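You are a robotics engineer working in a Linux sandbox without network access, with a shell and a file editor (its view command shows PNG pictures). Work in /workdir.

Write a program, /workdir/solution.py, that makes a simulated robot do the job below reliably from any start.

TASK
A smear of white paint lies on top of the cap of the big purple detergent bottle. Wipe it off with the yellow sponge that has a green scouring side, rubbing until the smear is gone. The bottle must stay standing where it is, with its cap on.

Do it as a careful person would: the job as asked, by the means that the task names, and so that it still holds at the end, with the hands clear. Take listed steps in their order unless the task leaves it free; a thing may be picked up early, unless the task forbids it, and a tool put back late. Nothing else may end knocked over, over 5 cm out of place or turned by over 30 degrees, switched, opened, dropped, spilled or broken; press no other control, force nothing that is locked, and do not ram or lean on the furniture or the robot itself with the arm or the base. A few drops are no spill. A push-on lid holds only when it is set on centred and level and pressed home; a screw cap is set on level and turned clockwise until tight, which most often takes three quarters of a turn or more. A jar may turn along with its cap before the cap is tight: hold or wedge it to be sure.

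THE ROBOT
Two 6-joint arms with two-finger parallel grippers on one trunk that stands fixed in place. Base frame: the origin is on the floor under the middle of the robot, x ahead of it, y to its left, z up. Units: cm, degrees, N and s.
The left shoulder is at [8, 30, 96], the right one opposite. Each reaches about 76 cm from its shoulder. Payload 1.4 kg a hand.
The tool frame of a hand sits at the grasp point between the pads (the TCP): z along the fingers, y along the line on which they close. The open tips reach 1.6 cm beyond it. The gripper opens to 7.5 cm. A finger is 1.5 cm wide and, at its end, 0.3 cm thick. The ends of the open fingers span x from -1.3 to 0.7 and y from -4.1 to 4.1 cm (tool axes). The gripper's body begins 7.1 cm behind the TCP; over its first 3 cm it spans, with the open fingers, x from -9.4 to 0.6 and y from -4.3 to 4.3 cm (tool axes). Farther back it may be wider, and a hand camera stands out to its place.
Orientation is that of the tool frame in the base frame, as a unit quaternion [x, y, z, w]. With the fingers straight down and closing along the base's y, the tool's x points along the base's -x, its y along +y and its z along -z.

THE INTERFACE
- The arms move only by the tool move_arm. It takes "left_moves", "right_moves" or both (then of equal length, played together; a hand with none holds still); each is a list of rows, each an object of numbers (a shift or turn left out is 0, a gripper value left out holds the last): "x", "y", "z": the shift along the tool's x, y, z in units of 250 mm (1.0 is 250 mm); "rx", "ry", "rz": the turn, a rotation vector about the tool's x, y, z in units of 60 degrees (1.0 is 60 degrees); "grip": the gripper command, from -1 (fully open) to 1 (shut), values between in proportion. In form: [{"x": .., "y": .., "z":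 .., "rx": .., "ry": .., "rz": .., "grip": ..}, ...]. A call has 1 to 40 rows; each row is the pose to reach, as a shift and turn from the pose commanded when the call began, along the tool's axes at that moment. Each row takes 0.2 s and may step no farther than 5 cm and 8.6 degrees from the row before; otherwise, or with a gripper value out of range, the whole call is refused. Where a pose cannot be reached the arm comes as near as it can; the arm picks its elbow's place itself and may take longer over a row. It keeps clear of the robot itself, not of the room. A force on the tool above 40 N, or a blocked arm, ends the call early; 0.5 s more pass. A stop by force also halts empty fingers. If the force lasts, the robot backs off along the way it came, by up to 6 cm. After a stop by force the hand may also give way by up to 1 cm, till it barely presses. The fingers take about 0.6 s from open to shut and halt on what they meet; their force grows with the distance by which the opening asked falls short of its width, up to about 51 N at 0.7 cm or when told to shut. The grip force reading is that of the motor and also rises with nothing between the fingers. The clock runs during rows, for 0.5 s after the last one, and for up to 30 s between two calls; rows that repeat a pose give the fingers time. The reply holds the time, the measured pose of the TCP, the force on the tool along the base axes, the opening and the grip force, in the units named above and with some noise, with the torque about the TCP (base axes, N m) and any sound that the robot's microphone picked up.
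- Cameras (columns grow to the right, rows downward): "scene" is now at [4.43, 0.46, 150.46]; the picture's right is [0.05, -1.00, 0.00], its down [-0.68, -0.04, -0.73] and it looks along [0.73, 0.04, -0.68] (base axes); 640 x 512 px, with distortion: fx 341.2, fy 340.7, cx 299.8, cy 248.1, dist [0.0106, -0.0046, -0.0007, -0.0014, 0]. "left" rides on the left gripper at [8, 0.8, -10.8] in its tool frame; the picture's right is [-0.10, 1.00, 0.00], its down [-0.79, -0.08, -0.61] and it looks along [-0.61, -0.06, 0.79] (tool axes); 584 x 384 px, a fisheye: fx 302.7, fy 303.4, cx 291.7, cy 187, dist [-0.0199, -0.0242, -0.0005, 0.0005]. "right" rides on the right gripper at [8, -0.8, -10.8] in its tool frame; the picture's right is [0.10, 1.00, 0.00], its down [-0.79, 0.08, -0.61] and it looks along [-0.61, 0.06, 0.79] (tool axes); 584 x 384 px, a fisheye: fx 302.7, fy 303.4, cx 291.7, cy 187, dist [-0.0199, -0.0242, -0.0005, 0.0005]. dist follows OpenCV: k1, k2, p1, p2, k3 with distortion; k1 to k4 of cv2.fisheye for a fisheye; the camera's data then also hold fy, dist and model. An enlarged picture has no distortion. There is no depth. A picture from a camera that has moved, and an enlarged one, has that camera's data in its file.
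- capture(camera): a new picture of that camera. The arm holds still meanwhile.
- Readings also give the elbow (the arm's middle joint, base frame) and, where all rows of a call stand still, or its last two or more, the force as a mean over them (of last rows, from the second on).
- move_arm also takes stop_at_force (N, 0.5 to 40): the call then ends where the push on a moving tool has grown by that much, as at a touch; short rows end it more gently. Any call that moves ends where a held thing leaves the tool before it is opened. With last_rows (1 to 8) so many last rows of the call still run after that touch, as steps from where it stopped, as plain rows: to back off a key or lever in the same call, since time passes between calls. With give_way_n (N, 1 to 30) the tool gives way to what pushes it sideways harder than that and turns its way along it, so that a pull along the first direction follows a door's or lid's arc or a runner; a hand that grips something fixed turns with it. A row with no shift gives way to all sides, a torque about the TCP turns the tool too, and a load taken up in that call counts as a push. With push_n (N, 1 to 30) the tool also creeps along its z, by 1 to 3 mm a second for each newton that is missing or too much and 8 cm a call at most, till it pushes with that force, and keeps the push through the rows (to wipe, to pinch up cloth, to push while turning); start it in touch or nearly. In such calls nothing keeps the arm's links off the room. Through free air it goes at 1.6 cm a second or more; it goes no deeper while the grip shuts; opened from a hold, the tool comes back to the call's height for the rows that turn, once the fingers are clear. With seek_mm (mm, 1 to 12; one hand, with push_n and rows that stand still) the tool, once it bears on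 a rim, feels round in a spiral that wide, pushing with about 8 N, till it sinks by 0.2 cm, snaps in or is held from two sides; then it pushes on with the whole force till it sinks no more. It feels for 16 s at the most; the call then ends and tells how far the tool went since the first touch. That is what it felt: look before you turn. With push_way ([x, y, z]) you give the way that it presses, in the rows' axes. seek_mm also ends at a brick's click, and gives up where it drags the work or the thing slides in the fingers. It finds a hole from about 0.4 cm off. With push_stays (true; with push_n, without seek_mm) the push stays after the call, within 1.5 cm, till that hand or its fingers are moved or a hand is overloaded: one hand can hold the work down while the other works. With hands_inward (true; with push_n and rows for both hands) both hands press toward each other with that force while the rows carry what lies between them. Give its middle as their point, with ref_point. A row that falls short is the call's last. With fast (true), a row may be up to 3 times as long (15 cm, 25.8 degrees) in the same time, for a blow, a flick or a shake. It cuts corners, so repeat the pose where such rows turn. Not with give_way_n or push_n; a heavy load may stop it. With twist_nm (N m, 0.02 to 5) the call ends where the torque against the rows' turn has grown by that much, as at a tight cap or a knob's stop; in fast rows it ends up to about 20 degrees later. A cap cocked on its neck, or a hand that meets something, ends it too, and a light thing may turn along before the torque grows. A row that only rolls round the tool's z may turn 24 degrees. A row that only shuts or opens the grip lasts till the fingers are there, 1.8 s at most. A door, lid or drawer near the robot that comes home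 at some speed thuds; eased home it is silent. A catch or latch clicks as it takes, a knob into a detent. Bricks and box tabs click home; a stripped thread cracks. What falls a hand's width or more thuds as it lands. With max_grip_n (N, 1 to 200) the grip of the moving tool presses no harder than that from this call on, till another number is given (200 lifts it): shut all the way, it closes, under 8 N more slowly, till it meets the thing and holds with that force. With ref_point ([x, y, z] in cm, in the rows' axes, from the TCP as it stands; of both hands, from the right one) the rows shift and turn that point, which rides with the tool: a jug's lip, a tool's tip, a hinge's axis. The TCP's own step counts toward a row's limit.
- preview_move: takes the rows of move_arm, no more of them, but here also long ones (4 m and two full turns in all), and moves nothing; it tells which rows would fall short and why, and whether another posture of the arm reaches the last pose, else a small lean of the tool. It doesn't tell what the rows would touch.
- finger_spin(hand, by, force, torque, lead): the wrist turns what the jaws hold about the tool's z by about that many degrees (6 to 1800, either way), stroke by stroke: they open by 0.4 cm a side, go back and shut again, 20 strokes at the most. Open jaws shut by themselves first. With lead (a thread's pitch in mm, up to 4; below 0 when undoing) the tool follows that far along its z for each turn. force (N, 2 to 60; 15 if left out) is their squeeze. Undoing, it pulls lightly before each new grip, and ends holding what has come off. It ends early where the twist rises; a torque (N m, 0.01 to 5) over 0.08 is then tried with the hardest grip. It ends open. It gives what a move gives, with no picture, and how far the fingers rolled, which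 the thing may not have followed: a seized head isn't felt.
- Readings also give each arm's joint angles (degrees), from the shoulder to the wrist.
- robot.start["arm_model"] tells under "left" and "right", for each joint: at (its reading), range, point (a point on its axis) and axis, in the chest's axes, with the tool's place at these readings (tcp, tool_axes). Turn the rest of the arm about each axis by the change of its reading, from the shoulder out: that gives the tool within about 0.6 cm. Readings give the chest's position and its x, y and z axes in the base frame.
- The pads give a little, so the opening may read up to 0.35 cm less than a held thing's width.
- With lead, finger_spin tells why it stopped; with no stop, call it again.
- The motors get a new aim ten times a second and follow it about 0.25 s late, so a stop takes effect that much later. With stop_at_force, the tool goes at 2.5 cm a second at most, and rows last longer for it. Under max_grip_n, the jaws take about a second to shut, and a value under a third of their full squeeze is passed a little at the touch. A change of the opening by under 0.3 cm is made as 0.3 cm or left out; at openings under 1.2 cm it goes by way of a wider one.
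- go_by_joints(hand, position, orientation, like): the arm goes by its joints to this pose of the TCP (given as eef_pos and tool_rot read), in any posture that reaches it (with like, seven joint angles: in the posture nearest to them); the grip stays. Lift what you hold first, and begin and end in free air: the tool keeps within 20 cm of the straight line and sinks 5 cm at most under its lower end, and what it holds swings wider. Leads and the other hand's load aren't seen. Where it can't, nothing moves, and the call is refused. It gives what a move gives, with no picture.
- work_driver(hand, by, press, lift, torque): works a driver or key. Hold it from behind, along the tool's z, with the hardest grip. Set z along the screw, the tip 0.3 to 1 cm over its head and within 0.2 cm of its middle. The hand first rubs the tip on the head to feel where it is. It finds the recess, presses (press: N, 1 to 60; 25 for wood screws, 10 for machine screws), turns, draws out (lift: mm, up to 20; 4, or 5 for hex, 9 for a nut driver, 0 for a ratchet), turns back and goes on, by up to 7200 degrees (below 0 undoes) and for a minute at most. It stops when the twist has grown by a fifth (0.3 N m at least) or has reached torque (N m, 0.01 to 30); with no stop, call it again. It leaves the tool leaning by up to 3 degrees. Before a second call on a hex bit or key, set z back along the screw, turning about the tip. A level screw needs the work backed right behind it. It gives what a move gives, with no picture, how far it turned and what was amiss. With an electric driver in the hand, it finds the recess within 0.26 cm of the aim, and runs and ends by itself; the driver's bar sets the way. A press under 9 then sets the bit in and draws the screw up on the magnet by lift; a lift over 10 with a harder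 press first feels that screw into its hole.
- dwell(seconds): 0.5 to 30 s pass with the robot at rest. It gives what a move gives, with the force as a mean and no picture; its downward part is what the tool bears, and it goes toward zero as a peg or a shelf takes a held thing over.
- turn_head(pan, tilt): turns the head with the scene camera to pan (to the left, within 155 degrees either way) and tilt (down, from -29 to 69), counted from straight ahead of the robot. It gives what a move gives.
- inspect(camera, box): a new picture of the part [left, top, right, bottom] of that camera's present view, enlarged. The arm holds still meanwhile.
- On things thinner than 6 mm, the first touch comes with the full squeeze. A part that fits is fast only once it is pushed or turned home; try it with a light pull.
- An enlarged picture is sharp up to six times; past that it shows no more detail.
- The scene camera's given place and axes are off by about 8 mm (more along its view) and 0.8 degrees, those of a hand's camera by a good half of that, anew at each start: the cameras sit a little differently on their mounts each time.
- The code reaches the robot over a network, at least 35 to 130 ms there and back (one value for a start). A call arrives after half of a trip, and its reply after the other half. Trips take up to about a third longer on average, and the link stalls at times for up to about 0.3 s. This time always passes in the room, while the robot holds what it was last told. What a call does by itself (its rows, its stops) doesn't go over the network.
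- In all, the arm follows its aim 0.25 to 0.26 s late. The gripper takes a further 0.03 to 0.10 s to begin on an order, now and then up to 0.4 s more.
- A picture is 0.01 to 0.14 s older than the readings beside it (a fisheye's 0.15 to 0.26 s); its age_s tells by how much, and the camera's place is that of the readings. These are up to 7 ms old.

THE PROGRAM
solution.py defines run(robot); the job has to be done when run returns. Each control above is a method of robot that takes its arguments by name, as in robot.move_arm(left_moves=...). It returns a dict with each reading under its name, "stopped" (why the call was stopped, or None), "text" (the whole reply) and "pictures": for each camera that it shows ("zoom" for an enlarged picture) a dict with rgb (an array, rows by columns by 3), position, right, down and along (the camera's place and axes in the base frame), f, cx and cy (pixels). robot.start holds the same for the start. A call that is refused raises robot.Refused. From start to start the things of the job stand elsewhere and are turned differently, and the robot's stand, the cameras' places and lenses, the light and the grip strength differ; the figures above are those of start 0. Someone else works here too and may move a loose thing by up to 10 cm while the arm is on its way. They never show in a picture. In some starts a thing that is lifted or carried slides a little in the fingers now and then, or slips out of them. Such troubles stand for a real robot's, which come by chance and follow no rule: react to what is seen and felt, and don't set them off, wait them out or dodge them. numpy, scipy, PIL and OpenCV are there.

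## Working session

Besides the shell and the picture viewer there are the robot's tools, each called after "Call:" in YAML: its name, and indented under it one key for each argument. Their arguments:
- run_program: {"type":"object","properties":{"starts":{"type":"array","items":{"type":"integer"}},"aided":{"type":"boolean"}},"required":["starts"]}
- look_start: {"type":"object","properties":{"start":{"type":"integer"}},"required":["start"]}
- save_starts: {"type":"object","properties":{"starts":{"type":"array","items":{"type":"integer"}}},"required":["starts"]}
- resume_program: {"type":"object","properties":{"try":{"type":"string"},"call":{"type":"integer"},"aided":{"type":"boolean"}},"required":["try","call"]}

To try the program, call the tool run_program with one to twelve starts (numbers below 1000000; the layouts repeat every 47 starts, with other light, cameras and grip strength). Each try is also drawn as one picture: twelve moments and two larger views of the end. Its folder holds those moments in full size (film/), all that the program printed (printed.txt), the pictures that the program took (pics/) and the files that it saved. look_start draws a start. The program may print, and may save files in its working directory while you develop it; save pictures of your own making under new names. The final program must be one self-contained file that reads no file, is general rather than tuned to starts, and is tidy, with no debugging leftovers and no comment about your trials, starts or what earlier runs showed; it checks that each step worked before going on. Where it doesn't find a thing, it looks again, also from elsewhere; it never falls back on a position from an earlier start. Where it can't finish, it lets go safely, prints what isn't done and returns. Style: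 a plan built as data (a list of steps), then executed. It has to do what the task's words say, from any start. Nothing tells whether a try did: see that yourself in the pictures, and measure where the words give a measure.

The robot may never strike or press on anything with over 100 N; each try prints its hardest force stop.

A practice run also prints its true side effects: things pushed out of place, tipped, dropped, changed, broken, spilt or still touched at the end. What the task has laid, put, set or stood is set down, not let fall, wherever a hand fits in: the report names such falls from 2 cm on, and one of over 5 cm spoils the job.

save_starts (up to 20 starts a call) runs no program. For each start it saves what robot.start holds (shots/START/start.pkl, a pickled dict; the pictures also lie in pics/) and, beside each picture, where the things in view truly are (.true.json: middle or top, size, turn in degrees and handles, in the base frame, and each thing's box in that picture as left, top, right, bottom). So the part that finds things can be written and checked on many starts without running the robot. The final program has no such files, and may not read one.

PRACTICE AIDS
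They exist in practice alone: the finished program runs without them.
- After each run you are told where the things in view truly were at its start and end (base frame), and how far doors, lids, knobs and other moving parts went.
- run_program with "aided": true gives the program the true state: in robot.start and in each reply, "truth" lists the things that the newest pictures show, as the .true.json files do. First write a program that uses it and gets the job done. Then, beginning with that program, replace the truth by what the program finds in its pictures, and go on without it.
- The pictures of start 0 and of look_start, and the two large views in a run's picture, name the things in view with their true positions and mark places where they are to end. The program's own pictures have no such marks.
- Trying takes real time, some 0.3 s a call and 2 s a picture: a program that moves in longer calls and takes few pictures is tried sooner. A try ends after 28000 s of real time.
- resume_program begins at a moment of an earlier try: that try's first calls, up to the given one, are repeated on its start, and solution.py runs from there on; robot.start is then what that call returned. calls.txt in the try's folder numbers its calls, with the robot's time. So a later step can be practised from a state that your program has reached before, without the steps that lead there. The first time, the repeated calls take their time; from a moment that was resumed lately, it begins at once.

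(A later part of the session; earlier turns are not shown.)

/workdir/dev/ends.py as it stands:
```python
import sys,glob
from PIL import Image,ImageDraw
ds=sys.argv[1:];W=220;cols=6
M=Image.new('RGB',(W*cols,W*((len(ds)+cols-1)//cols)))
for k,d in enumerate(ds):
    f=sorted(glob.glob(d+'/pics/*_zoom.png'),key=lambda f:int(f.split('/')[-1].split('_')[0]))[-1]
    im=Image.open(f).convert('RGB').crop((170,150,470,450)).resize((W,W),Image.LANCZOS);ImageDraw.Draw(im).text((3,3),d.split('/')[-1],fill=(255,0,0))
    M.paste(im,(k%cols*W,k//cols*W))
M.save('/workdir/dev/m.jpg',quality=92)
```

Call:
run_program:
  starts: [300003,300009,300023,300045,300046,300005,300011,300016,300020,300028,300034,300040]

```text
start 300003: the program ran to its end; ended at 179 s after 122 calls; force stops 0; side effects: none; picture: runs/031_start300003/film.png
truly, at the start (base frame, cm): sponge middle [62.2, 18.0, 91.6]; canvas patch middle [61.7, -27.7, 90.1], its own corners [[69.5, -36.0, 90.7], [70.0, -20.4, 90.1], [54.3, -19.7, 90.2], [53.8, -35.4, 90.1]], 100% lying open; laundry detergent middle [60.0, -5.0, 104.1], turned 90.0 degrees; acrylic paints drawer middle [63.9, -50.5, 70.3], slid to 0.0 (shut 0.0, open 35.0); dye bottle middle [59.0, 18.8, 56.2], turned -92.0 degrees; lid middle [60.0, -5.0, 116.6], turned 90.0 degrees; mixing dish middle [76.0, 7.0, 91.0], turned 90.0 degrees; teaspoon middle [80.0, -13.0, 90.7], turned 90.0 degrees
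truly, at the end (base frame, cm): sponge middle [63.0, 17.7, 91.6]; canvas patch middle [61.7, -27.7, 90.1], its own corners [[69.5, -36.0, 90.7], [70.0, -20.4, 90.1], [54.3, -19.7, 90.2], [53.8, -35.4, 90.1]], 100% lying open; laundry detergent middle [60.0, -5.0, 104.1], turned 90.0 degrees; acrylic paints drawer middle [63.9, -50.5, 70.3], slid to 0.0 (shut 0.0, open 35.0); lid middle [60.0, -5.0, 116.6], turned 90.0 degrees
truly, parts that move: acrylic paints drawer slides from 0 (shut) to 350 (open) mm: 0 at the start, 0 to 0 on the way, 0 at the end; small spray bottle trigger turns from 0 (shut) to 20 (open) degrees: -0 at the start, -0 to -0 on the way, -0 at the end; dyes cupboard door turns from 0 (shut) to 100 (open) degrees: 0 at the start, 0 to 0 on the way, 0 at the end
Done: the cap is clean and the sponge is put back.

start 300009: the program ran to its end; ended at 177 s after 119 calls; force stops 0; side effects: none; picture: runs/031_start300009/film.png
truly, at the start (base frame, cm): sponge middle [67.3, 16.4, 91.6]; canvas patch middle [66.7, -27.7, 90.1], its own corners [[74.5, -36.0, 90.7], [75.0, -20.4, 90.1], [59.3, -19.7, 90.2], [58.8, -35.4, 90.1]], 100% lying open; laundry detergent middle [65.0, -5.0, 104.1], turned 90.0 degrees; acrylic paints drawer middle [68.9, -50.5, 70.3], slid to 0.0 (shut 0.0, open 35.0)
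truly, at the end (base frame, cm): sponge middle [67.6, 16.4, 91.6]; canvas patch middle [66.7, -27.7, 90.1], its own corners [[74.5, -36.0, 90.7], [75.0, -20.4, 90.1], [59.3, -19.7, 90.2], [58.8, -35.4, 90.1]], 100% lying open; laundry detergent middle [64.8, -5.0, 104.1], turned 90.0 degrees
truly, parts that move: acrylic paints drawer slides from 0 (shut) to 350 (open) mm: 0 at the start, 0 to 0 on the way, 0 at the end; small spray bottle trigger turns from 0 (shut) to 20 (open) degrees: -0 at the start, -0 to -0 on the way, -0 at the end; dyes cupboard door turns from 0 (shut) to 100 (open) degrees: 0 at the start, 0 to 0 on the way, 0 at the end
Done: the cap is clean and the sponge is put back.

start 300023: the program ran to its end; ended at 136 s after 91 calls; force stops 0; side effects: none; picture: runs/031_start300023/film.png
truly, at the start (base frame, cm): sponge middle [58.7, 6.9, 91.6]; canvas patch middle [61.7, -32.7, 90.1], its own corners [[69.5, -41.0, 90.7], [70.0, -25.4, 90.1], [54.3, -24.7, 90.2], [53.8, -40.4, 90.1]], 100% lying open; laundry detergent middle [60.0, -10.0, 104.1], turned 90.0 degrees; acrylic paints drawer middle [63.9, -55.5, 70.3], slid to 0.0 (shut 0.0, open 35.0); lid middle [60.0, -10.0, 116.6], turned 90.0 degrees; dye bottle middle [59.0, 13.8, 56.2], turned -92.0 degrees; teaspoon middle [80.0, -18.0, 90.7], turned 90.0 degrees
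truly, at the end (base frame, cm): sponge middle [58.8, 6.6, 91.6]; canvas patch middle [61.7, -32.7, 90.1], its own corners [[69.5, -41.0, 90.7], [70.0, -25.4, 90.1], [54.3, -24.7, 90.2], [53.8, -40.4, 90.1]], 100% lying open; laundry detergent middle [60.0, -10.0, 104.1], turned 90.0 degrees; lid middle [60.0, -10.0, 116.6], turned 90.0 degrees; acrylic paints drawer middle [63.9, -55.5, 70.3], slid to 0.0 (shut 0.0, open 35.0)
truly, parts that move: acrylic paints drawer slides from 0 (shut) to 350 (open) mm: 0 at the start, 0 to 0 on the way, 0 at the end; small spray bottle trigger turns from 0 (shut) to 20 (open) degrees: -0 at the start, -0 to -0 on the way, -0 at the end; dyes cupboard door turns from 0 (shut) to 100 (open) degrees: 0 at the start, 0 to 0 on the way, 0 at the end
Done: the cap is clean and the sponge is put back.

start 300045: the program ran to its end; ended at 137 s after 92 calls; force stops 0; side effects: none; picture: runs/031_start300045/film.png
truly, at the start (base frame, cm): sponge middle [63.7, 12.1, 91.6]; canvas patch middle [66.7, -32.7, 90.1], its own corners [[74.5, -41.0, 90.7], [75.0, -25.4, 90.1], [59.3, -24.7, 90.2], [58.8, -40.4, 90.1]], 100% lying open; laundry detergent middle [65.0, -10.0, 104.1], turned 90.0 degrees; acrylic paints drawer middle [68.9, -55.5, 70.3], slid to 0.0 (shut 0.0, open 35.0); lid middle [65.0, -10.0, 116.6], turned 90.0 degrees; dye bottle middle [64.0, 13.8, 56.2], turned -92.0 degrees
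truly, at the end (base frame, cm): sponge middle [64.4, 12.6, 91.6]; canvas patch middle [66.7, -32.7, 90.1], its own corners [[74.5, -41.0, 90.7], [75.0, -25.4, 90.1], [59.3, -24.7, 90.2], [58.8, -40.4, 90.1]], 100% lying open; laundry detergent middle [65.0, -10.0, 104.1], turned 90.0 degrees; lid middle [65.0, -10.0, 116.6], turned 90.0 degrees
truly, parts that move: acrylic paints drawer slides from 0 (shut) to 350 (open) mm: 0 at the start, 0 to 0 on the way, 0 at the end; small spray bottle trigger turns from 0 (shut) to 20 (open) degrees: -0 at the start, -0 to -0 on the way, -0 at the end; dyes cupboard door turns from 0 (shut) to 100 (open) degrees: 0 at the start, 0 to 0 on the way, 0 at the end
Done: the cap is clean and the sponge is put back.

start 300046: the program ran to its end; ended at 144 s after 93 calls; force stops 0; side effects: none; picture: runs/031_start300046/film.png
truly, at the start (base frame, cm): sponge middle [47.7, 5.6, 91.6]; canvas patch middle [56.7, -32.7, 90.1], its own corners [[64.5, -41.0, 90.7], [65.0, -25.4, 90.1], [49.3, -24.7, 90.2], [48.8, -40.4, 90.1]], 100% lying open; laundry detergent middle [55.0, -10.0, 104.1], turned 90.0 degrees; dye bottle middle [54.0, 13.8, 56.2], turned -92.0 degrees; acrylic paints drawer middle [58.9, -55.5, 70.3], slid to 0.0 (shut 0.0, open 35.0); mixing dish middle [71.0, 2.0, 91.0], turned 90.0 degrees; lid middle [55.0, -10.0, 116.6], turned 90.0 degrees
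truly, at the end (base frame, cm): sponge middle [48.0, 5.6, 91.6]; canvas patch middle [56.7, -32.7, 90.1], its own corners [[64.5, -41.0, 90.7], [65.0, -25.4, 90.1], [49.3, -24.7, 90.2], [48.8, -40.4, 90.1]], 100% lying open; laundry detergent middle [55.0, -10.0, 104.1], turned 90.0 degrees; lid middle [55.0, -10.0, 116.6], turned 90.0 degrees; acrylic paints drawer middle [58.9, -55.5, 70.3], slid to 0.0 (shut 0.0, open 35.0)
truly, parts that move: acrylic paints drawer slides from 0 (shut) to 350 (open) mm: 0 at the start, 0 to 0 on the way, 0 at the end; dyes cupboard door turns from 0 (shut) to 100 (open) degrees: 0 at the start, 0 to 0 on the way, 0 at the end; small spray bottle trigger turns from 0 (shut) to 20 (open) degrees: -0 at the start, -0 to -0 on the way, -0 at the end
Done: the cap is clean and the sponge is put back.

start 300005: the program ran to its end; ended at 176 s after 119 calls; force stops 0; side effects: none; picture: runs/031_start300005/film.png
truly, at the start (base frame, cm): sponge middle [48.8, 6.6, 91.6]; canvas patch middle [56.7, -32.7, 90.1], its own corners [[64.5, -41.0, 90.7], [65.0, -25.4, 90.1], [49.3, -24.7, 90.2], [48.8, -40.4, 90.1]], 100% lying open; laundry detergent middle [55.0, -10.0, 104.1], turned 90.0 degrees; dye bottle middle [54.0, 13.8, 56.2], turned -92.0 degrees; acrylic paints drawer middle [58.9, -55.5, 70.3], slid to 0.0 (shut 0.0, open 35.0); mixing dish middle [71.0, 2.0, 91.0], turned 90.0 degrees; lid middle [55.0, -10.0, 116.6], turned 90.0 degrees
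truly, at the end (base frame, cm): sponge middle [49.4, 6.8, 91.6]; canvas patch middle [56.7, -32.7, 90.1], its own corners [[64.5, -41.0, 90.7], [65.0, -25.4, 90.1], [49.3, -24.7, 90.2], [48.8, -40.4, 90.1]], 100% lying open; laundry detergent middle [55.0, -10.0, 104.1], turned 90.0 degrees; lid middle [55.0, -10.0, 116.6], turned 90.0 degrees
truly, parts that move: acrylic paints drawer slides from 0 (shut) to 350 (open) mm: 0 at the start, 0 to 0 on the way, 0 at the end; dyes cupboard door turns from 0 (shut) to 100 (open) degrees: 0 at the start, 0 to 0 on the way, 0 at the end; small spray bottle trigger turns from 0 (shut) to 20 (open) degrees: -0 at the start, -0 to -0 on the way, -0 at the end
Done: the cap is clean and the sponge is put back.

start 300011: the program ran to its end; ended at 137 s after 92 calls; force stops 0; side effects: none; picture: runs/031_start300011/film.png
truly, at the start (base frame, cm): sponge middle [51.6, 16.1, 91.6]; canvas patch middle [61.7, -32.7, 90.1], its own corners [[69.5, -41.0, 90.7], [70.0, -25.4, 90.1], [54.3, -24.7, 90.2], [53.8, -40.4, 90.1]], 100% lying open; laundry detergent middle [60.0, -10.0, 104.1], turned 90.0 degrees; acrylic paints drawer middle [63.9, -55.5, 70.3], slid to 0.0 (shut 0.0, open 35.0); lid middle [60.0, -10.0, 116.6], turned 90.0 degrees; dye bottle middle [59.0, 13.8, 56.2], turned -92.0 degrees; teaspoon middle [80.0, -18.0, 90.7], turned 90.0 degrees
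truly, at the end (base frame, cm): sponge middle [51.9, 16.1, 91.6]; canvas patch middle [61.7, -32.7, 90.1], its own corners [[69.5, -41.0, 90.7], [70.0, -25.4, 90.1], [54.3, -24.7, 90.2], [53.8, -40.4, 90.1]], 100% lying open; laundry detergent middle [60.0, -10.0, 104.1], turned 90.0 degrees; lid middle [60.0, -10.0, 116.6], turned 90.0 degrees
truly, parts that move: acrylic paints drawer slides from 0 (shut) to 350 (open) mm: 0 at the start, 0 to 0 on the way, 0 at the end; dyes cupboard door turns from 0 (shut) to 100 (open) degrees: 0 at the start, 0 to 0 on the way, 0 at the end
Done: the cap is clean and the sponge is put back.

start 300016: the program ran to its end; ended at 215 s after 149 calls; force stops 0; side effects: none; picture: runs/031_start300016/film.png
truly, at the start (base frame, cm): sponge middle [62.9, 2.9, 91.6]; canvas patch middle [61.7, -37.7, 90.1], its own corners [[69.5, -46.0, 90.7], [70.0, -30.4, 90.1], [54.3, -29.7, 90.2], [53.8, -45.4, 90.1]], 100% lying open; laundry detergent middle [60.0, -15.0, 104.1], turned 90.0 degrees; lid middle [60.0, -15.0, 116.6], turned 90.0 degrees; teaspoon middle [80.0, -23.0, 90.7], turned 90.0 degrees; acrylic paints drawer middle [63.9, -60.5, 70.3], slid to 0.0 (shut 0.0, open 35.0); dye bottle middle [59.0, 8.8, 56.2], turned -92.0 degrees
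truly, at the end (base frame, cm): sponge middle [63.5, 2.3, 91.6]; canvas patch middle [61.7, -37.7, 90.1], its own corners [[69.5, -46.0, 90.7], [70.0, -30.4, 90.1], [54.3, -29.7, 90.2], [53.8, -45.4, 90.1]], 100% lying open; laundry detergent middle [60.0, -15.0, 104.1], turned 90.0 degrees; lid middle [60.0, -15.0, 116.6], turned 90.0 degrees
truly, parts that move: acrylic paints drawer slides from 0 (shut) to 350 (open) mm: 0 at the start, 0 to 0 on the way, 0 at the end; small spray bottle trigger turns from 0 (shut) to 20 (open) degrees: -0 at the start, -0 to -0 on the way, -0 at the end
Done: the cap is clean and the sponge is put back.

start 300020: the program ran to its end; ended at 134 s after 92 calls; force stops 0; side effects: none; picture: runs/031_start300020/film.png
truly, at the start (base frame, cm): sponge middle [63.9, 6.2, 91.6]; canvas patch middle [66.7, -32.7, 90.1], its own corners [[74.5, -41.0, 90.7], [75.0, -25.4, 90.1], [59.3, -24.7, 90.2], [58.8, -40.4, 90.1]], 100% lying open; laundry detergent middle [65.0, -10.0, 104.1], turned 90.0 degrees; acrylic paints drawer middle [68.9, -55.5, 70.3], slid to 0.0 (shut 0.0, open 35.0); lid middle [65.0, -10.0, 116.6], turned 90.0 degrees
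truly, at the end (base frame, cm): sponge middle [64.0, 5.9, 91.6]; canvas patch middle [66.7, -32.7, 90.1], its own corners [[74.5, -41.0, 90.7], [75.0, -25.4, 90.1], [59.3, -24.7, 90.2], [58.8, -40.4, 90.1]], 100% lying open; laundry detergent middle [65.0, -10.0, 104.1], turned 90.0 degrees; lid middle [65.0, -10.0, 116.6], turned 90.0 degrees
truly, parts that move: acrylic paints drawer slides from 0 (shut) to 350 (open) mm: 0 at the start, 0 to 0 on the way, 0 at the end; dyes cupboard door turns from 0 (shut) to 100 (open) degrees: 0 at the start, 0 to 0 on the way, 0 at the end; small spray bottle trigger turns from 0 (shut) to 20 (open) degrees: -0 at the start, -0 to -0 on the way, -0 at the end
Done: the cap is clean and the sponge is put back.

start 300028: the program ran to its end; ended at 134 s after 91 calls; force stops 0; side effects: none; picture: runs/031_start300028/film.png
truly, at the start (base frame, cm): sponge middle [51.4, 11.4, 91.6]; canvas patch middle [61.7, -32.7, 90.1], its own corners [[69.5, -41.0, 90.7], [70.0, -25.4, 90.1], [54.3, -24.7, 90.2], [53.8, -40.4, 90.1]], 100% lying open; laundry detergent middle [60.0, -10.0, 104.1], turned 90.0 degrees; acrylic paints drawer middle [63.9, -55.5, 70.3], slid to 0.0 (shut 0.0, open 35.0); lid middle [60.0, -10.0, 116.6], turned 90.0 degrees; dye bottle middle [59.0, 13.8, 56.2], turned -92.0 degrees; teaspoon middle [80.0, -18.0, 90.7], turned 90.0 degrees
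truly, at the end (base frame, cm): sponge middle [52.1, 11.7, 91.6]; canvas patch middle [61.7, -32.7, 90.1], its own corners [[69.5, -41.0, 90.7], [70.0, -25.4, 90.1], [54.3, -24.7, 90.2], [53.8, -40.4, 90.1]], 100% lying open; laundry detergent middle [60.0, -10.0, 104.1], turned 90.0 degrees; lid middle [60.0, -10.0, 116.6], turned 90.0 degrees
truly, parts that move: acrylic paints drawer slides from 0 (shut) to 350 (open) mm: 0 at the start, 0 to 0 on the way, 0 at the end; dyes cupboard door turns from 0 (shut) to 100 (open) degrees: 0 at the start, 0 to 0 on the way, 0 at the end
Done: the cap is clean and the sponge is put back.

start 300034: the program ran to its end; ended at 175 s after 120 calls; force stops 0; side effects: none; picture: runs/031_start300034/film.png
truly, at the start (base frame, cm): sponge middle [60.6, 4.5, 91.6]; canvas patch middle [61.7, -32.7, 90.1], its own corners [[69.5, -41.0, 90.7], [70.0, -25.4, 90.1], [54.3, -24.7, 90.2], [53.8, -40.4, 90.1]], 100% lying open; laundry detergent middle [60.0, -10.0, 104.1], turned 90.0 degrees; acrylic paints drawer middle [63.9, -55.5, 70.3], slid to 0.0 (shut 0.0, open 35.0); lid middle [60.0, -10.0, 116.6], turned 90.0 degrees; dye bottle middle [59.0, 13.8, 56.2], turned -92.0 degrees; teaspoon middle [80.0, -18.0, 90.7], turned 90.0 degrees
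truly, at the end (base frame, cm): sponge middle [61.4, 4.6, 91.6]; canvas patch middle [61.7, -32.7, 90.1], its own corners [[69.5, -41.0, 90.7], [70.0, -25.4, 90.1], [54.3, -24.7, 90.2], [53.8, -40.4, 90.1]], 100% lying open; laundry detergent middle [60.0, -10.0, 104.1], turned 90.0 degrees; lid middle [60.0, -10.0, 116.6], turned 90.0 degrees
truly, parts that move: acrylic paints drawer slides from 0 (shut) to 350 (open) mm: 0 at the start, 0 to 0 on the way, 0 at the end; small spray bottle trigger turns from 0 (shut) to 20 (open) degrees: -0 at the start, -0 to -0 on the way, -0 at the end; dyes cupboard door turns from 0 (shut) to 100 (open) degrees: 0 at the start, 0 to 0 on the way, 0 at the end
Done: the cap is clean and the sponge is put back.

start 300040: the program ran to its end; ended at 142 s after 92 calls; force stops 0; side effects: none; picture: runs/031_start300040/film.png
truly, at the start (base frame, cm): sponge middle [59.0, 14.4, 91.6]; canvas patch middle [61.7, -27.7, 90.1], its own corners [[69.5, -36.0, 90.7], [70.0, -20.4, 90.1], [54.3, -19.7, 90.2], [53.8, -35.4, 90.1]], 100% lying open; laundry detergent middle [60.0, -5.0, 104.1], turned 90.0 degrees; acrylic paints drawer middle [63.9, -50.5, 70.3], slid to 0.0 (shut 0.0, open 35.0); dye bottle middle [59.0, 18.8, 56.2], turned -92.0 degrees; mixing dish middle [76.0, 7.0, 91.0], turned 90.0 degrees; lid middle [60.0, -5.0, 116.6], turned 90.0 degrees; teaspoon middle [80.0, -13.0, 90.7], turned 90.0 degrees
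truly, at the end (base frame, cm): sponge middle [59.3, 14.3, 91.6]; canvas patch middle [61.7, -27.7, 90.1], its own corners [[69.5, -36.0, 90.7], [70.0, -20.4, 90.1], [54.3, -19.7, 90.2], [53.8, -35.4, 90.1]], 100% lying open; laundry detergent middle [60.0, -5.0, 104.1], turned 90.0 degrees; lid middle [60.0, -5.0, 116.6], turned 90.0 degrees; acrylic paints drawer middle [63.9, -50.5, 70.3], slid to 0.0 (shut 0.0, open 35.0)
truly, parts that move: acrylic paints drawer slides from 0 (shut) to 350 (open) mm: 0 at the start, 0 to 0 on the way, 0 at the end; small spray bottle trigger turns from 0 (shut) to 20 (open) degrees: -0 at the start, -0 to -0 on the way, -0 at the end; dyes cupboard door turns from 0 (shut) to 100 (open) degrees: 0 at the start, 0 to 0 on the way, 0 at the end
Done: the cap is clean and the sponge is put back.
```

```bash
cd /workdir/runs; python3 ../dev/ends.py 031_*; cat 031_*/printed.txt | sort | uniq -c
```

```text
     12 Done: the cap is clean and the sponge is put back.
```

View /workdir/dev/m.jpg

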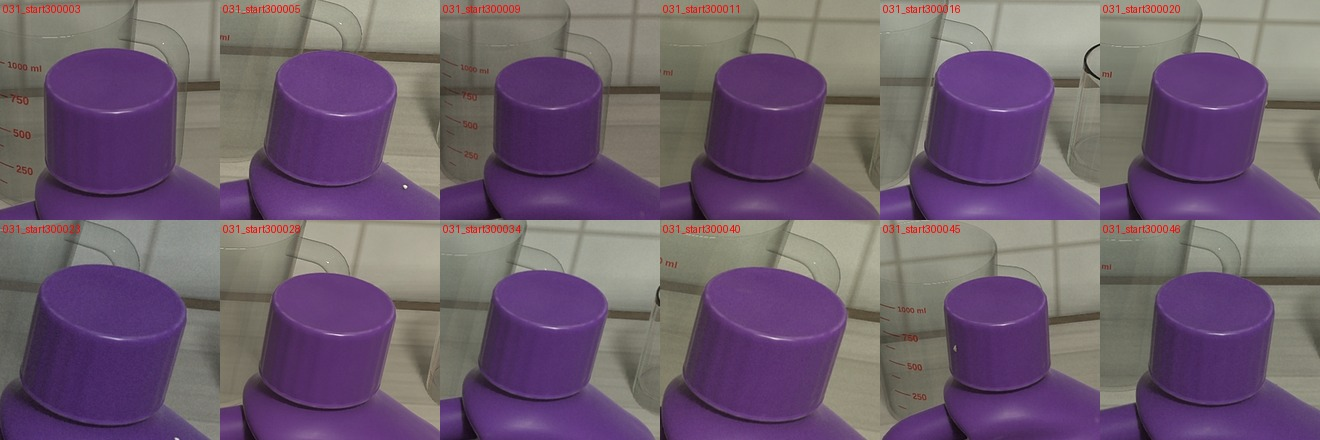

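View /workdir/runs/031_start300016/film.png

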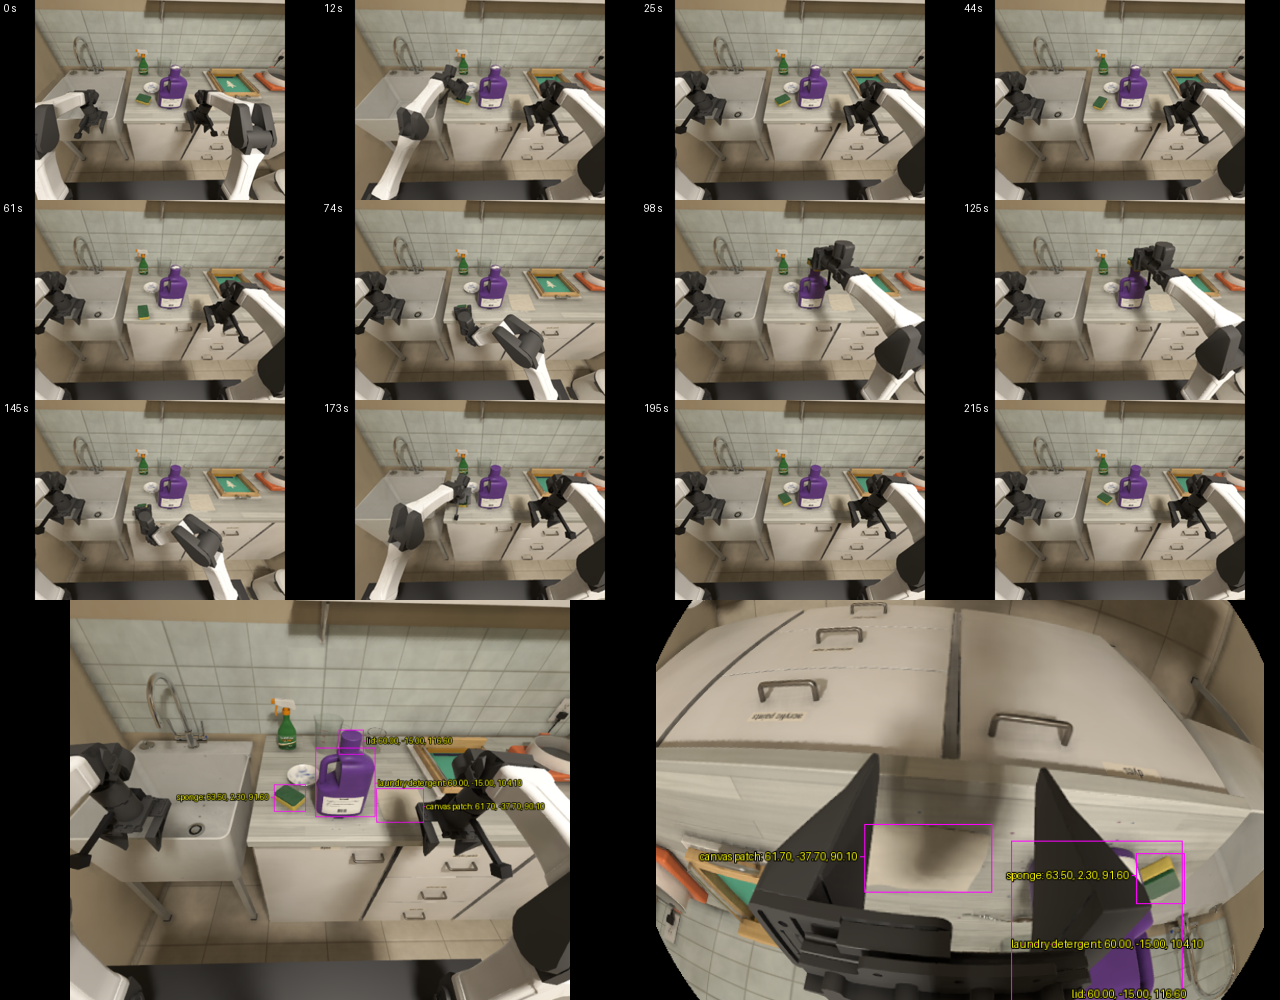

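Call:
run_program:
  starts: [410029,410031,410034,410036,410039,410041,410045,410048,410051,410056,410060,410064]

```text
start 410029: the program ran to its end; ended at 172 s after 119 calls; force stops 0; side effects: none; picture: runs/032_start410029/film.png
truly, at the start (base frame, cm): sponge middle [62.2, 10.7, 91.6]; canvas patch middle [56.7, -37.7, 90.1], its own corners [[64.5, -46.0, 90.7], [65.0, -30.4, 90.1], [49.3, -29.7, 90.2], [48.8, -45.4, 90.1]], 100% lying open; laundry detergent middle [55.0, -15.0, 104.1], turned 90.0 degrees; lid middle [55.0, -15.0, 116.6], turned 90.0 degrees
truly, at the end (base frame, cm): sponge middle [62.8, 10.7, 91.6]; canvas patch middle [56.7, -37.7, 90.1], its own corners [[64.5, -46.0, 90.7], [65.0, -30.4, 90.1], [49.3, -29.7, 90.2], [48.8, -45.4, 90.1]], 100% lying open; laundry detergent middle [55.0, -15.0, 104.1], turned 90.0 degrees; lid middle [55.0, -15.0, 116.6], turned 90.0 degrees; teaspoon middle [75.0, -23.0, 90.7], turned 90.0 degrees
truly, parts that move: small spray bottle trigger turns from 0 (shut) to 20 (open) degrees: -0 at the start, -0 to -0 on the way, -0 at the end; dyes cupboard door turns from 0 (shut) to 100 (open) degrees: 0 at the start, 0 to 0 on the way, 0 at the end
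Done: the cap is clean and the sponge is put back.

start 410031: the program ran to its end; ended at 138 s after 91 calls; force stops 0; side effects: none; picture: runs/032_start410031/film.png
truly, at the start (base frame, cm): sponge middle [50.8, 15.8, 91.6]; canvas patch middle [61.7, -32.7, 90.1], its own corners [[69.5, -41.0, 90.7], [70.0, -25.4, 90.1], [54.3, -24.7, 90.2], [53.8, -40.4, 90.1]], 100% lying open; laundry detergent middle [60.0, -10.0, 104.1], turned 90.0 degrees; acrylic paints drawer middle [63.9, -55.5, 70.3], slid to 0.0 (shut 0.0, open 35.0); lid middle [60.0, -10.0, 116.6], turned 90.0 degrees; dye bottle middle [59.0, 13.8, 56.2], turned -92.0 degrees; teaspoon middle [80.0, -18.0, 90.7], turned 90.0 degrees
truly, at the end (base frame, cm): sponge middle [50.9, 15.5, 91.6]; canvas patch middle [61.7, -32.7, 90.1], its own corners [[69.5, -41.0, 90.7], [70.0, -25.4, 90.1], [54.3, -24.7, 90.2], [53.8, -40.4, 90.1]], 100% lying open; laundry detergent middle [60.0, -10.0, 104.1], turned 90.0 degrees; lid middle [60.0, -10.0, 116.6], turned 90.0 degrees
truly, parts that move: acrylic paints drawer slides from 0 (shut) to 350 (open) mm: 0 at the start, 0 to 0 on the way, 0 at the end; small spray bottle trigger turns from 0 (shut) to 20 (open) degrees: -0 at the start, -0 to -0 on the way, -0 at the end; dyes cupboard door turns from 0 (shut) to 100 (open) degrees: 0 at the start, 0 to 0 on the way, 0 at the end
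Done: the cap is clean and the sponge is put back.

start 410034: the program ran to its end; ended at 174 s after 120 calls; force stops 0; side effects: none; picture: runs/032_start410034/film.png
truly, at the start (base frame, cm): sponge middle [52.5, 18.2, 91.6]; canvas patch middle [61.7, -27.7, 90.1], its own corners [[69.5, -36.0, 90.7], [70.0, -20.4, 90.1], [54.3, -19.7, 90.2], [53.8, -35.4, 90.1]], 100% lying open; laundry detergent middle [60.0, -5.0, 104.1], turned 90.0 degrees; acrylic paints drawer middle [63.9, -50.5, 70.3], slid to 0.0 (shut 0.0, open 35.0); dye bottle middle [59.0, 18.8, 56.2], turned -92.0 degrees; mixing dish middle [76.0, 7.0, 91.0], turned 90.0 degrees; lid middle [60.0, -5.0, 116.6], turned 90.0 degrees; teaspoon middle [80.0, -13.0, 90.7], turned 90.0 degrees
truly, at the end (base frame, cm): sponge middle [52.8, 17.8, 91.6]; canvas patch middle [61.7, -27.7, 90.1], its own corners [[69.5, -36.0, 90.7], [70.0, -20.4, 90.1], [54.3, -19.7, 90.2], [53.8, -35.4, 90.1]], 100% lying open; laundry detergent middle [60.0, -5.0, 104.1], turned 90.0 degrees; lid middle [60.0, -5.0, 116.6], turned 90.0 degrees; acrylic paints drawer middle [63.9, -50.5, 70.3], slid to 0.0 (shut 0.0, open 35.0)
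truly, parts that move: acrylic paints drawer slides from 0 (shut) to 350 (open) mm: 0 at the start, 0 to 0 on the way, 0 at the end; small spray bottle trigger turns from 0 (shut) to 20 (open) degrees: -0 at the start, -0 to -0 on the way, -0 at the end; dyes cupboard door turns from 0 (shut) to 100 (open) degrees: 0 at the start, 0 to 0 on the way, 0 at the end
Done: the cap is clean and the sponge is put back.

start 410036: the program ran to its end; ended at 90 s after 56 calls; force stops 1, the hardest at 40 N; side effects: sponge is still touched; picture: runs/032_start410036/film.png
truly, at the start (base frame, cm): sponge middle [67.3, 16.4, 91.6]; canvas patch middle [66.7, -27.7, 90.1], its own corners [[74.5, -36.0, 90.7], [75.0, -20.4, 90.1], [59.3, -19.7, 90.2], [58.8, -35.4, 90.1]], 100% lying open; laundry detergent middle [65.0, -5.0, 104.1], turned 90.0 degrees; acrylic paints drawer middle [68.9, -50.5, 70.3], slid to 0.0 (shut 0.0, open 35.0); dye bottle middle [64.0, 18.8, 56.2], turned -92.0 degrees
truly, at the end (base frame, cm): sponge middle [64.8, -7.1, 120.4]; lid middle [64.9, -5.0, 116.6], turned 90.0 degrees; laundry detergent middle [64.9, -5.0, 104.1], turned 90.0 degrees; teaspoon middle [85.0, -13.0, 90.7], turned 90.0 degrees; mixing dish middle [81.0, 7.0, 91.0], turned 90.0 degrees; canvas patch middle [66.7, -27.7, 90.1], its own corners [[74.5, -36.0, 90.7], [75.0, -20.4, 90.1], [59.3, -19.7, 90.2], [58.8, -35.4, 90.1]], 100% lying open; measuring jug middle [101.0, -5.0, 97.2], turned -120.0 degrees
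truly, parts that move: acrylic paints drawer slides from 0 (shut) to 350 (open) mm: 0 at the start, 0 to 0 on the way, 0 at the end; small spray bottle trigger turns from 0 (shut) to 20 (open) degrees: -0 at the start, -0 to -0 on the way, -0 at the end
Could not rub the paint off: the right arm stopped in row 4 (right hand): the force on the tool passed its limit at 40 N (the readings are from after the stop); the commanded pose is now the measured one
Could not draw the right hand back: the right hand cannot reach [ 65.  -6. 127.]
Could not draw the right hand back: the right hand cannot reach [ 65.  -6. 127.]
Could not draw the right hand back: the right hand cannot reach [ 65.  -6. 127.]
Not done: rub the paint off; lay the sponge down; put the sponge back in its place; confirm that the cap is clean; confirm that the bottle has stayed in place

start 410039: the program ran to its end; ended at 139 s after 91 calls; force stops 0; side effects: none; picture: runs/032_start410039/film.png
truly, at the start (base frame, cm): sponge middle [50.3, 15.5, 91.6]; canvas patch middle [61.7, -32.7, 90.1], its own corners [[69.5, -41.0, 90.7], [70.0, -25.4, 90.1], [54.3, -24.7, 90.2], [53.8, -40.4, 90.1]], 100% lying open; laundry detergent middle [60.0, -10.0, 104.1], turned 90.0 degrees; acrylic paints drawer middle [63.9, -55.5, 70.3], slid to 0.0 (shut 0.0, open 35.0); lid middle [60.0, -10.0, 116.6], turned 90.0 degrees; dye bottle middle [59.0, 13.8, 56.2], turned -92.0 degrees; teaspoon middle [80.0, -18.0, 90.7], turned 90.0 degrees
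truly, at the end (base frame, cm): sponge middle [50.7, 15.1, 91.6]; canvas patch middle [61.7, -32.7, 90.1], its own corners [[69.5, -41.0, 90.7], [70.0, -25.4, 90.1], [54.3, -24.7, 90.2], [53.8, -40.4, 90.1]], 100% lying open; laundry detergent middle [60.0, -10.0, 104.1], turned 90.0 degrees; lid middle [60.0, -10.0, 116.6], turned 90.0 degrees
truly, parts that move: acrylic paints drawer slides from 0 (shut) to 350 (open) mm: 0 at the start, 0 to 0 on the way, 0 at the end; dyes cupboard door turns from 0 (shut) to 100 (open) degrees: 0 at the start, 0 to 0 on the way, 0 at the end
Done: the cap is clean and the sponge is put back.

start 410041: the program ran to its end; ended at 171 s after 119 calls; force stops 0; side effects: none; picture: runs/032_start410041/film.png
truly, at the start (base frame, cm): sponge middle [57.6, 13.5, 91.6]; canvas patch middle [61.7, -27.7, 90.1], its own corners [[69.5, -36.0, 90.7], [70.0, -20.4, 90.1], [54.3, -19.7, 90.2], [53.8, -35.4, 90.1]], 100% lying open; laundry detergent middle [60.0, -5.0, 104.1], turned 90.0 degrees; acrylic paints drawer middle [63.9, -50.5, 70.3], slid to 0.0 (shut 0.0, open 35.0); dye bottle middle [59.0, 18.8, 56.2], turned -92.0 degrees; mixing dish middle [76.0, 7.0, 91.0], turned 90.0 degrees; lid middle [60.0, -5.0, 116.6], turned 90.0 degrees; teaspoon middle [80.0, -13.0, 90.7], turned 90.0 degrees
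truly, at the end (base frame, cm): sponge middle [58.3, 13.4, 91.6]; canvas patch middle [61.7, -27.7, 90.1], its own corners [[69.5, -36.0, 90.7], [70.0, -20.4, 90.1], [54.3, -19.7, 90.2], [53.8, -35.4, 90.1]], 100% lying open; laundry detergent middle [60.0, -5.0, 104.1], turned 90.0 degrees; lid middle [60.0, -5.0, 116.6], turned 90.0 degrees
truly, parts that move: acrylic paints drawer slides from 0 (shut) to 350 (open) mm: 0 at the start, 0 to 0 on the way, 0 at the end; small spray bottle trigger turns from 0 (shut) to 20 (open) degrees: -0 at the start, -0 to -0 on the way, -0 at the end; dyes cupboard door turns from 0 (shut) to 100 (open) degrees: 0 at the start, 0 to 0 on the way, 0 at the end
Done: the cap is clean and the sponge is put back.

start 410045: the program ran to its end; ended at 146 s after 94 calls; force stops 0; side effects: none; picture: runs/032_start410045/film.png
truly, at the start (base frame, cm): sponge middle [57.4, 11.0, 91.6]; canvas patch middle [56.7, -32.7, 90.1], its own corners [[64.5, -41.0, 90.7], [65.0, -25.4, 90.1], [49.3, -24.7, 90.2], [48.8, -40.4, 90.1]], 100% lying open; laundry detergent middle [55.0, -10.0, 104.1], turned 90.0 degrees; dye bottle middle [54.0, 13.8, 56.2], turned -92.0 degrees; mixing dish middle [71.0, 2.0, 91.0], turned 90.0 degrees; acrylic paints drawer middle [58.9, -55.5, 70.3], slid to 0.0 (shut 0.0, open 35.0); lid middle [55.0, -10.0, 116.6], turned 90.0 degrees
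truly, at the end (base frame, cm): sponge middle [57.7, 11.1, 91.6]; canvas patch middle [56.7, -32.7, 90.1], its own corners [[64.5, -41.0, 90.7], [65.0, -25.4, 90.1], [49.3, -24.7, 90.2], [48.8, -40.4, 90.1]], 100% lying open; laundry detergent middle [55.0, -10.0, 104.1], turned 90.0 degrees; lid middle [55.0, -10.0, 116.6], turned 90.0 degrees; acrylic paints drawer middle [58.9, -55.5, 70.3], slid to 0.0 (shut 0.0, open 35.0); teaspoon middle [75.0, -18.0, 90.7], turned 90.0 degrees
truly, parts that move: acrylic paints drawer slides from 0 (shut) to 350 (open) mm: 0 at the start, 0 to 0 on the way, 0 at the end; small spray bottle trigger turns from 0 (shut) to 20 (open) degrees: -0 at the start, -0 to -0 on the way, -0 at the end; dyes cupboard door turns from 0 (shut) to 100 (open) degrees: 0 at the start, 0 to 0 on the way, 0 at the end
Done: the cap is clean and the sponge is put back.

start 410048: the program ran to its end; ended at 135 s after 92 calls; force stops 0; side effects: none; picture: runs/032_start410048/film.png
truly, at the start (base frame, cm): sponge middle [54.2, 6.1, 91.6]; canvas patch middle [56.7, -32.7, 90.1], its own corners [[64.5, -41.0, 90.7], [65.0, -25.4, 90.1], [49.3, -24.7, 90.2], [48.8, -40.4, 90.1]], 100% lying open; laundry detergent middle [55.0, -10.0, 104.1], turned 90.0 degrees; dye bottle middle [54.0, 13.8, 56.2], turned -92.0 degrees; mixing dish middle [71.0, 2.0, 91.0], turned 90.0 degrees; acrylic paints drawer middle [58.9, -55.5, 70.3], slid to 0.0 (shut 0.0, open 35.0); lid middle [55.0, -10.0, 116.6], turned 90.0 degrees
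truly, at the end (base frame, cm): sponge middle [54.2, 6.1, 91.6]; canvas patch middle [56.7, -32.7, 90.1], its own corners [[64.5, -41.0, 90.7], [65.0, -25.4, 90.1], [49.3, -24.7, 90.2], [48.8, -40.4, 90.1]], 100% lying open; laundry detergent middle [55.0, -10.0, 104.1], turned 90.0 degrees; lid middle [55.0, -10.0, 116.6], turned 90.0 degrees; acrylic paints drawer middle [58.9, -55.5, 70.3], slid to 0.0 (shut 0.0, open 35.0); teaspoon middle [75.0, -18.0, 90.7], turned 90.0 degrees
truly, parts that move: acrylic paints drawer slides from 0 (shut) to 350 (open) mm: 0 at the start, 0 to 0 on the way, 0 at the end; small spray bottle trigger turns from 0 (shut) to 20 (open) degrees: -0 at the start, -0 to -0 on the way, -0 at the end; dyes cupboard door turns from 0 (shut) to 100 (open) degrees: 0 at the start, 0 to 0 on the way, 0 at the end
Done: the cap is clean and the sponge is put back.

start 410051: the program ran to its end; ended at 172 s after 119 calls; force stops 0; side effects: none; picture: runs/032_start410051/film.png
truly, at the start (base frame, cm): sponge middle [51.0, 15.5, 91.6]; canvas patch middle [61.7, -32.7, 90.1], its own corners [[69.5, -41.0, 90.7], [70.0, -25.4, 90.1], [54.3, -24.7, 90.2], [53.8, -40.4, 90.1]], 100% lying open; laundry detergent middle [60.0, -10.0, 104.1], turned 90.0 degrees; acrylic paints drawer middle [63.9, -55.5, 70.3], slid to 0.0 (shut 0.0, open 35.0); lid middle [60.0, -10.0, 116.6], turned 90.0 degrees; dye bottle middle [59.0, 13.8, 56.2], turned -92.0 degrees; teaspoon middle [80.0, -18.0, 90.7], turned 90.0 degrees
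truly, at the end (base frame, cm): sponge middle [51.6, 15.2, 91.6]; canvas patch middle [61.7, -32.7, 90.1], its own corners [[69.5, -41.0, 90.7], [70.0, -25.4, 90.1], [54.3, -24.7, 90.2], [53.8, -40.4, 90.1]], 100% lying open; laundry detergent middle [60.0, -10.0, 104.1], turned 90.0 degrees; lid middle [60.0, -10.0, 116.6], turned 90.0 degrees
truly, parts that move: acrylic paints drawer slides from 0 (shut) to 350 (open) mm: 0 at the start, 0 to 0 on the way, 0 at the end; dyes cupboard door turns from 0 (shut) to 100 (open) degrees: 0 at the start, 0 to 0 on the way, 0 at the end
Done: the cap is clean and the sponge is put back.

start 410056: the program ran to its end; ended at 173 s after 119 calls; force stops 0; side effects: none; picture: runs/032_start410056/film.png
truly, at the start (base frame, cm): sponge middle [58.4, 6.5, 91.6]; canvas patch middle [61.7, -32.7, 90.1], its own corners [[69.5, -41.0, 90.7], [70.0, -25.4, 90.1], [54.3, -24.7, 90.2], [53.8, -40.4, 90.1]], 100% lying open; laundry detergent middle [60.0, -10.0, 104.1], turned 90.0 degrees; acrylic paints drawer middle [63.9, -55.5, 70.3], slid to 0.0 (shut 0.0, open 35.0); lid middle [60.0, -10.0, 116.6], turned 90.0 degrees; dye bottle middle [59.0, 13.8, 56.2], turned -92.0 degrees; teaspoon middle [80.0, -18.0, 90.7], turned 90.0 degrees
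truly, at the end (base frame, cm): sponge middle [58.6, 6.2, 91.6]; canvas patch middle [61.7, -32.7, 90.1], its own corners [[69.5, -41.0, 90.7], [70.0, -25.4, 90.1], [54.3, -24.7, 90.2], [53.8, -40.4, 90.1]], 100% lying open; laundry detergent middle [60.0, -10.0, 104.1], turned 90.0 degrees; lid middle [60.0, -10.0, 116.6], turned 90.0 degrees; acrylic paints drawer middle [63.9, -55.5, 70.3], slid to 0.0 (shut 0.0, open 35.0)
truly, parts that move: acrylic paints drawer slides from 0 (shut) to 350 (open) mm: 0 at the start, 0 to 0 on the way, 0 at the end; small spray bottle trigger turns from 0 (shut) to 20 (open) degrees: -0 at the start, -0 to -0 on the way, -0 at the end; dyes cupboard door turns from 0 (shut) to 100 (open) degrees: 0 at the start, 0 to 0 on the way, 0 at the end
Done: the cap is clean and the sponge is put back.

start 410060: the program ran to its end; ended at 137 s after 91 calls; force stops 0; side effects: none; picture: runs/032_start410060/film.png
truly, at the start (base frame, cm): sponge middle [61.4, 8.3, 91.6]; canvas patch middle [66.7, -32.7, 90.1], its own corners [[74.5, -41.0, 90.7], [75.0, -25.4, 90.1], [59.3, -24.7, 90.2], [58.8, -40.4, 90.1]], 100% lying open; laundry detergent middle [65.0, -10.0, 104.1], turned 90.0 degrees; acrylic paints drawer middle [68.9, -55.5, 70.3], slid to 0.0 (shut 0.0, open 35.0); lid middle [65.0, -10.0, 116.6], turned 90.0 degrees
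truly, at the end (base frame, cm): sponge middle [61.5, 9.2, 91.6]; canvas patch middle [66.7, -32.7, 90.1], its own corners [[74.5, -41.0, 90.7], [75.0, -25.4, 90.1], [59.3, -24.7, 90.2], [58.8, -40.4, 90.1]], 100% lying open; laundry detergent middle [65.0, -10.0, 104.1], turned 90.0 degrees; lid middle [65.0, -10.0, 116.6], turned 90.0 degrees
truly, parts that move: acrylic paints drawer slides from 0 (shut) to 350 (open) mm: 0 at the start, 0 to 0 on the way, 0 at the end; dyes cupboard door turns from 0 (shut) to 100 (open) degrees: 0 at the start, 0 to 0 on the way, 0 at the end; small spray bottle trigger turns from 0 (shut) to 20 (open) degrees: -0 at the start, -0 to -0 on the way, -0 at the end
Done: the cap is clean and the sponge is put back.

start 410064: the program ran to its end; ended at 172 s after 121 calls; force stops 0; side effects: none; picture: runs/032_start410064/film.png
truly, at the start (base frame, cm): sponge middle [62.3, 14.6, 91.6]; canvas patch middle [61.7, -32.7, 90.1], its own corners [[69.5, -41.0, 90.7], [70.0, -25.4, 90.1], [54.3, -24.7, 90.2], [53.8, -40.4, 90.1]], 100% lying open; laundry detergent middle [60.0, -10.0, 104.1], turned 90.0 degrees; acrylic paints drawer middle [63.9, -55.5, 70.3], slid to 0.0 (shut 0.0, open 35.0); lid middle [60.0, -10.0, 116.6], turned 90.0 degrees; dye bottle middle [59.0, 13.8, 56.2], turned -92.0 degrees; teaspoon middle [80.0, -18.0, 90.7], turned 90.0 degrees
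truly, at the end (base frame, cm): sponge middle [62.8, 14.2, 91.6]; canvas patch middle [61.7, -32.7, 90.1], its own corners [[69.5, -41.0, 90.7], [70.0, -25.4, 90.1], [54.3, -24.7, 90.2], [53.8, -40.4, 90.1]], 100% lying open; laundry detergent middle [60.0, -10.0, 104.1], turned 90.0 degrees; lid middle [60.0, -10.0, 116.6], turned 90.0 degrees
truly, parts that move: acrylic paints drawer slides from 0 (shut) to 350 (open) mm: 0 at the start, 0 to 0 on the way, 0 at the end; small spray bottle trigger turns from 0 (shut) to 20 (open) degrees: -0 at the start, -0 to -0 on the way, -0 at the end; dyes cupboard door turns from 0 (shut) to 100 (open) degrees: 0 at the start, 0 to 0 on the way, 0 at the end
Done: the cap is clean and the sponge is put back.
```

```bash
cd /workdir/runs; python3 ../dev/ends.py 032_*; cd 032_start410036; ls . pics film; tail -22 calls.txt | cut -c1-300; cat ../../dev/shim.py
```

```text
.:
calls.txt
film
film.png
pics
printed.txt
solution.py

film:
00_0s.png
01_5s.png
02_6s.png
03_11s.png
04_24s.png
05_27s.png
06_40s.png
07_41s.png
08_58s.png
09_76s.png
10_85s.png
11_90s.png

pics:
000_left.json
000_left.png
000_right.json
000_right.png
000_scene.json
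000_scene.png
006_scene.json
006_scene.png
007_zoom.json
007_zoom.png
008_scene.json
008_scene.png
009_zoom.json
009_zoom.png
010_scene.json
010_scene.png
011_zoom.json
011_zoom.png
014_left.json
014_left.png
016_left.json
016_left.png
030_scene.json
030_scene.png
031_zoom.json
031_zoom.png
036_right.json
036_right.png
038_right.json
038_right.png
040_right.json
040_right.png
044_scene.json
044_scene.png
045_zoom.json
045_zoom.png
051_right.json
051_right.png
053_right.json
053_right.png
065_scene.json
065_scene.png
066_zoom.json
066_zoom.png
35 37.3 s capture
36 39.6 s move_arm
37 41.3 s move_arm
38 41.5 s capture
39 41.6 s inspect
40 43.2 s move_arm
41 44.6 s move_arm
42 47.3 s move_arm
43 49.1 s move_arm
44 49.3 s capture
45 50.7 s move_arm
46 50.8 s capture
47 51.9 s move_arm
48 58.2 s move_arm
49 66.9 s move_arm
50 75.8 s move_arm
51 84.6 s move_arm
52 86.1 s move_arm
53 87.7 s move_arm
54 87.9 s capture
55 88.1 s inspect
56 89.9 s move_arm


# ---- development log
import traceback
np.set_printoptions(precision=1, suppress=True, linewidth=200)
_LOG = open("log.txt", "w")
def _log(*a):
    print(*a, file=_LOG, flush=True)
class _Spy:
    def __init__(s, robot):
        s._r = robot; s.start = robot.start; s.Refused = robot.Refused; s.n = 0; s.t = 0
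    def __getattr__(s, name):
        f = getattr(s._r, name)
        def call(**kw):
            s.n += 1
            r = f(**kw); s.t = r.get("t", s.t)
            if name in ("capture", "inspect"):
                txt = ""
                for x in r.get("truth", []) or []:
                    if x["name"] == "sponge":
                        c = np.array(x["corners"]); e = max(c[2] - c[1], c[1] - c[0], key=lambda v: norm(v[:2]))
                        txt += f" SPONGE {x['centre']} {wrap(heading_of(e), 180):.0f} top {x['top_z']}"
                    if x["name"] == "lid": txt += f" LID {x['centre']}"
                _log(f"  [{s.n}] {name} {kw['camera']}{txt}")
            if r.get("stopped"): _log("  STOP", r["stopped"], [r[h + k] for h in ("left", "right") for k in ("_gripper_width", "_finger_force")])
            for k in r:
                if "out of reach" in k: _log("  SHORT", r[k])
            return r
        return call
def _after(owner, name, show):
    f = owner[name] if isinstance(owner, dict) else getattr(owner, name)
    def g(*a, **k):
        out = f(*a, **k)
        _log(show(out, *a, **k)); return out
    if isinstance(owner, dict): owner[name] = g
    else: setattr(owner, name, g)
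def _hand(tag):
    return lambda out, h, *a, **k: (f"  [{h.robot.n}] t{h.robot.t:.0f} {h.side[0]} {tag} goal{h.goal[0]} off{h.pose[0]-h.goal[0]} rot{turn_of(h.pose[1]@h.goal[1].T)}"
        f" lag{h.reading[0]-h.command[0]} w{h.width} g{h.squeeze} room{posture(h.side,*h.command)[1]:.1f}")
_after(Hand, "play", _hand("play")); _after(Hand, "swing", _hand("swing")); _after(Hand, "grip", _hand("grip"))
_after(Hand, "relocate", lambda out, h, seen, known, *a: f"     relocate by {known-seen} offset{h.offset[0]} tilt{turn_of(h.offset[1])} pose{h.pose[0]}")
_after(globals(), "fit_sponge", lambda s, *a, **k: f"     fit_sponge " + (f"{s.p} h{s.heading:.1f} up{s.ground[:,2]*57.3} {s.lie}" if s else "None"))
_after(globals(), "fit_cap", lambda p, *a, **k: f"     fit_cap {p}")
_after(globals(), "fit_edge", lambda p, *a, **k: f"     fit_edge {p}")
_after(globals(), "fit_mount", lambda p, *a, **k: f"     fit_mount {p}")
_after(globals(), "paint_on", lambda p, *a, **k: f"     paint {p[0]:.4f} haze {p[1]:.3f}")
_after(globals(), "fit_end", lambda p, *a, **k: f"     fit_end {p}")
_after(globals(), "fingertip_path", lambda p, s, t, turn, pull: f"   way r{t.roll} t{turn:.0f} p{norm(pull):.0f}")
def _announce(name):
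    f = getattr(Job, name)
    def g(job, *a, **k):
        _log("==", name, *[round(float(v), 1) for v in a if np.isscalar(v)]); return f(job, *a, **k)
    setattr(Job, name, g)
for _n in ("slide", "lift_over", "withdraw", "scrub"):
    _announce(_n)
_W = {}
def _wrapped(f):
    def g(job):
        _log("====", f.__name__); return f(job)
    return _W.setdefault(f, g)
PLAN = [s._replace(action=_wrapped(s.action), again_from=_wrapped(s.again_from)) for s in PLAN]
_print = print
def print(*a, **k):
    if "file" not in k: _print("PRINT", *a, file=_LOG, flush=True)
    _print(*a, **k)
_run = run
def run(robot):
    try:
        _run(_Spy(robot))
    except Exception as e:
        _log(traceback.format_exc()); print("EXC", repr(e))
```

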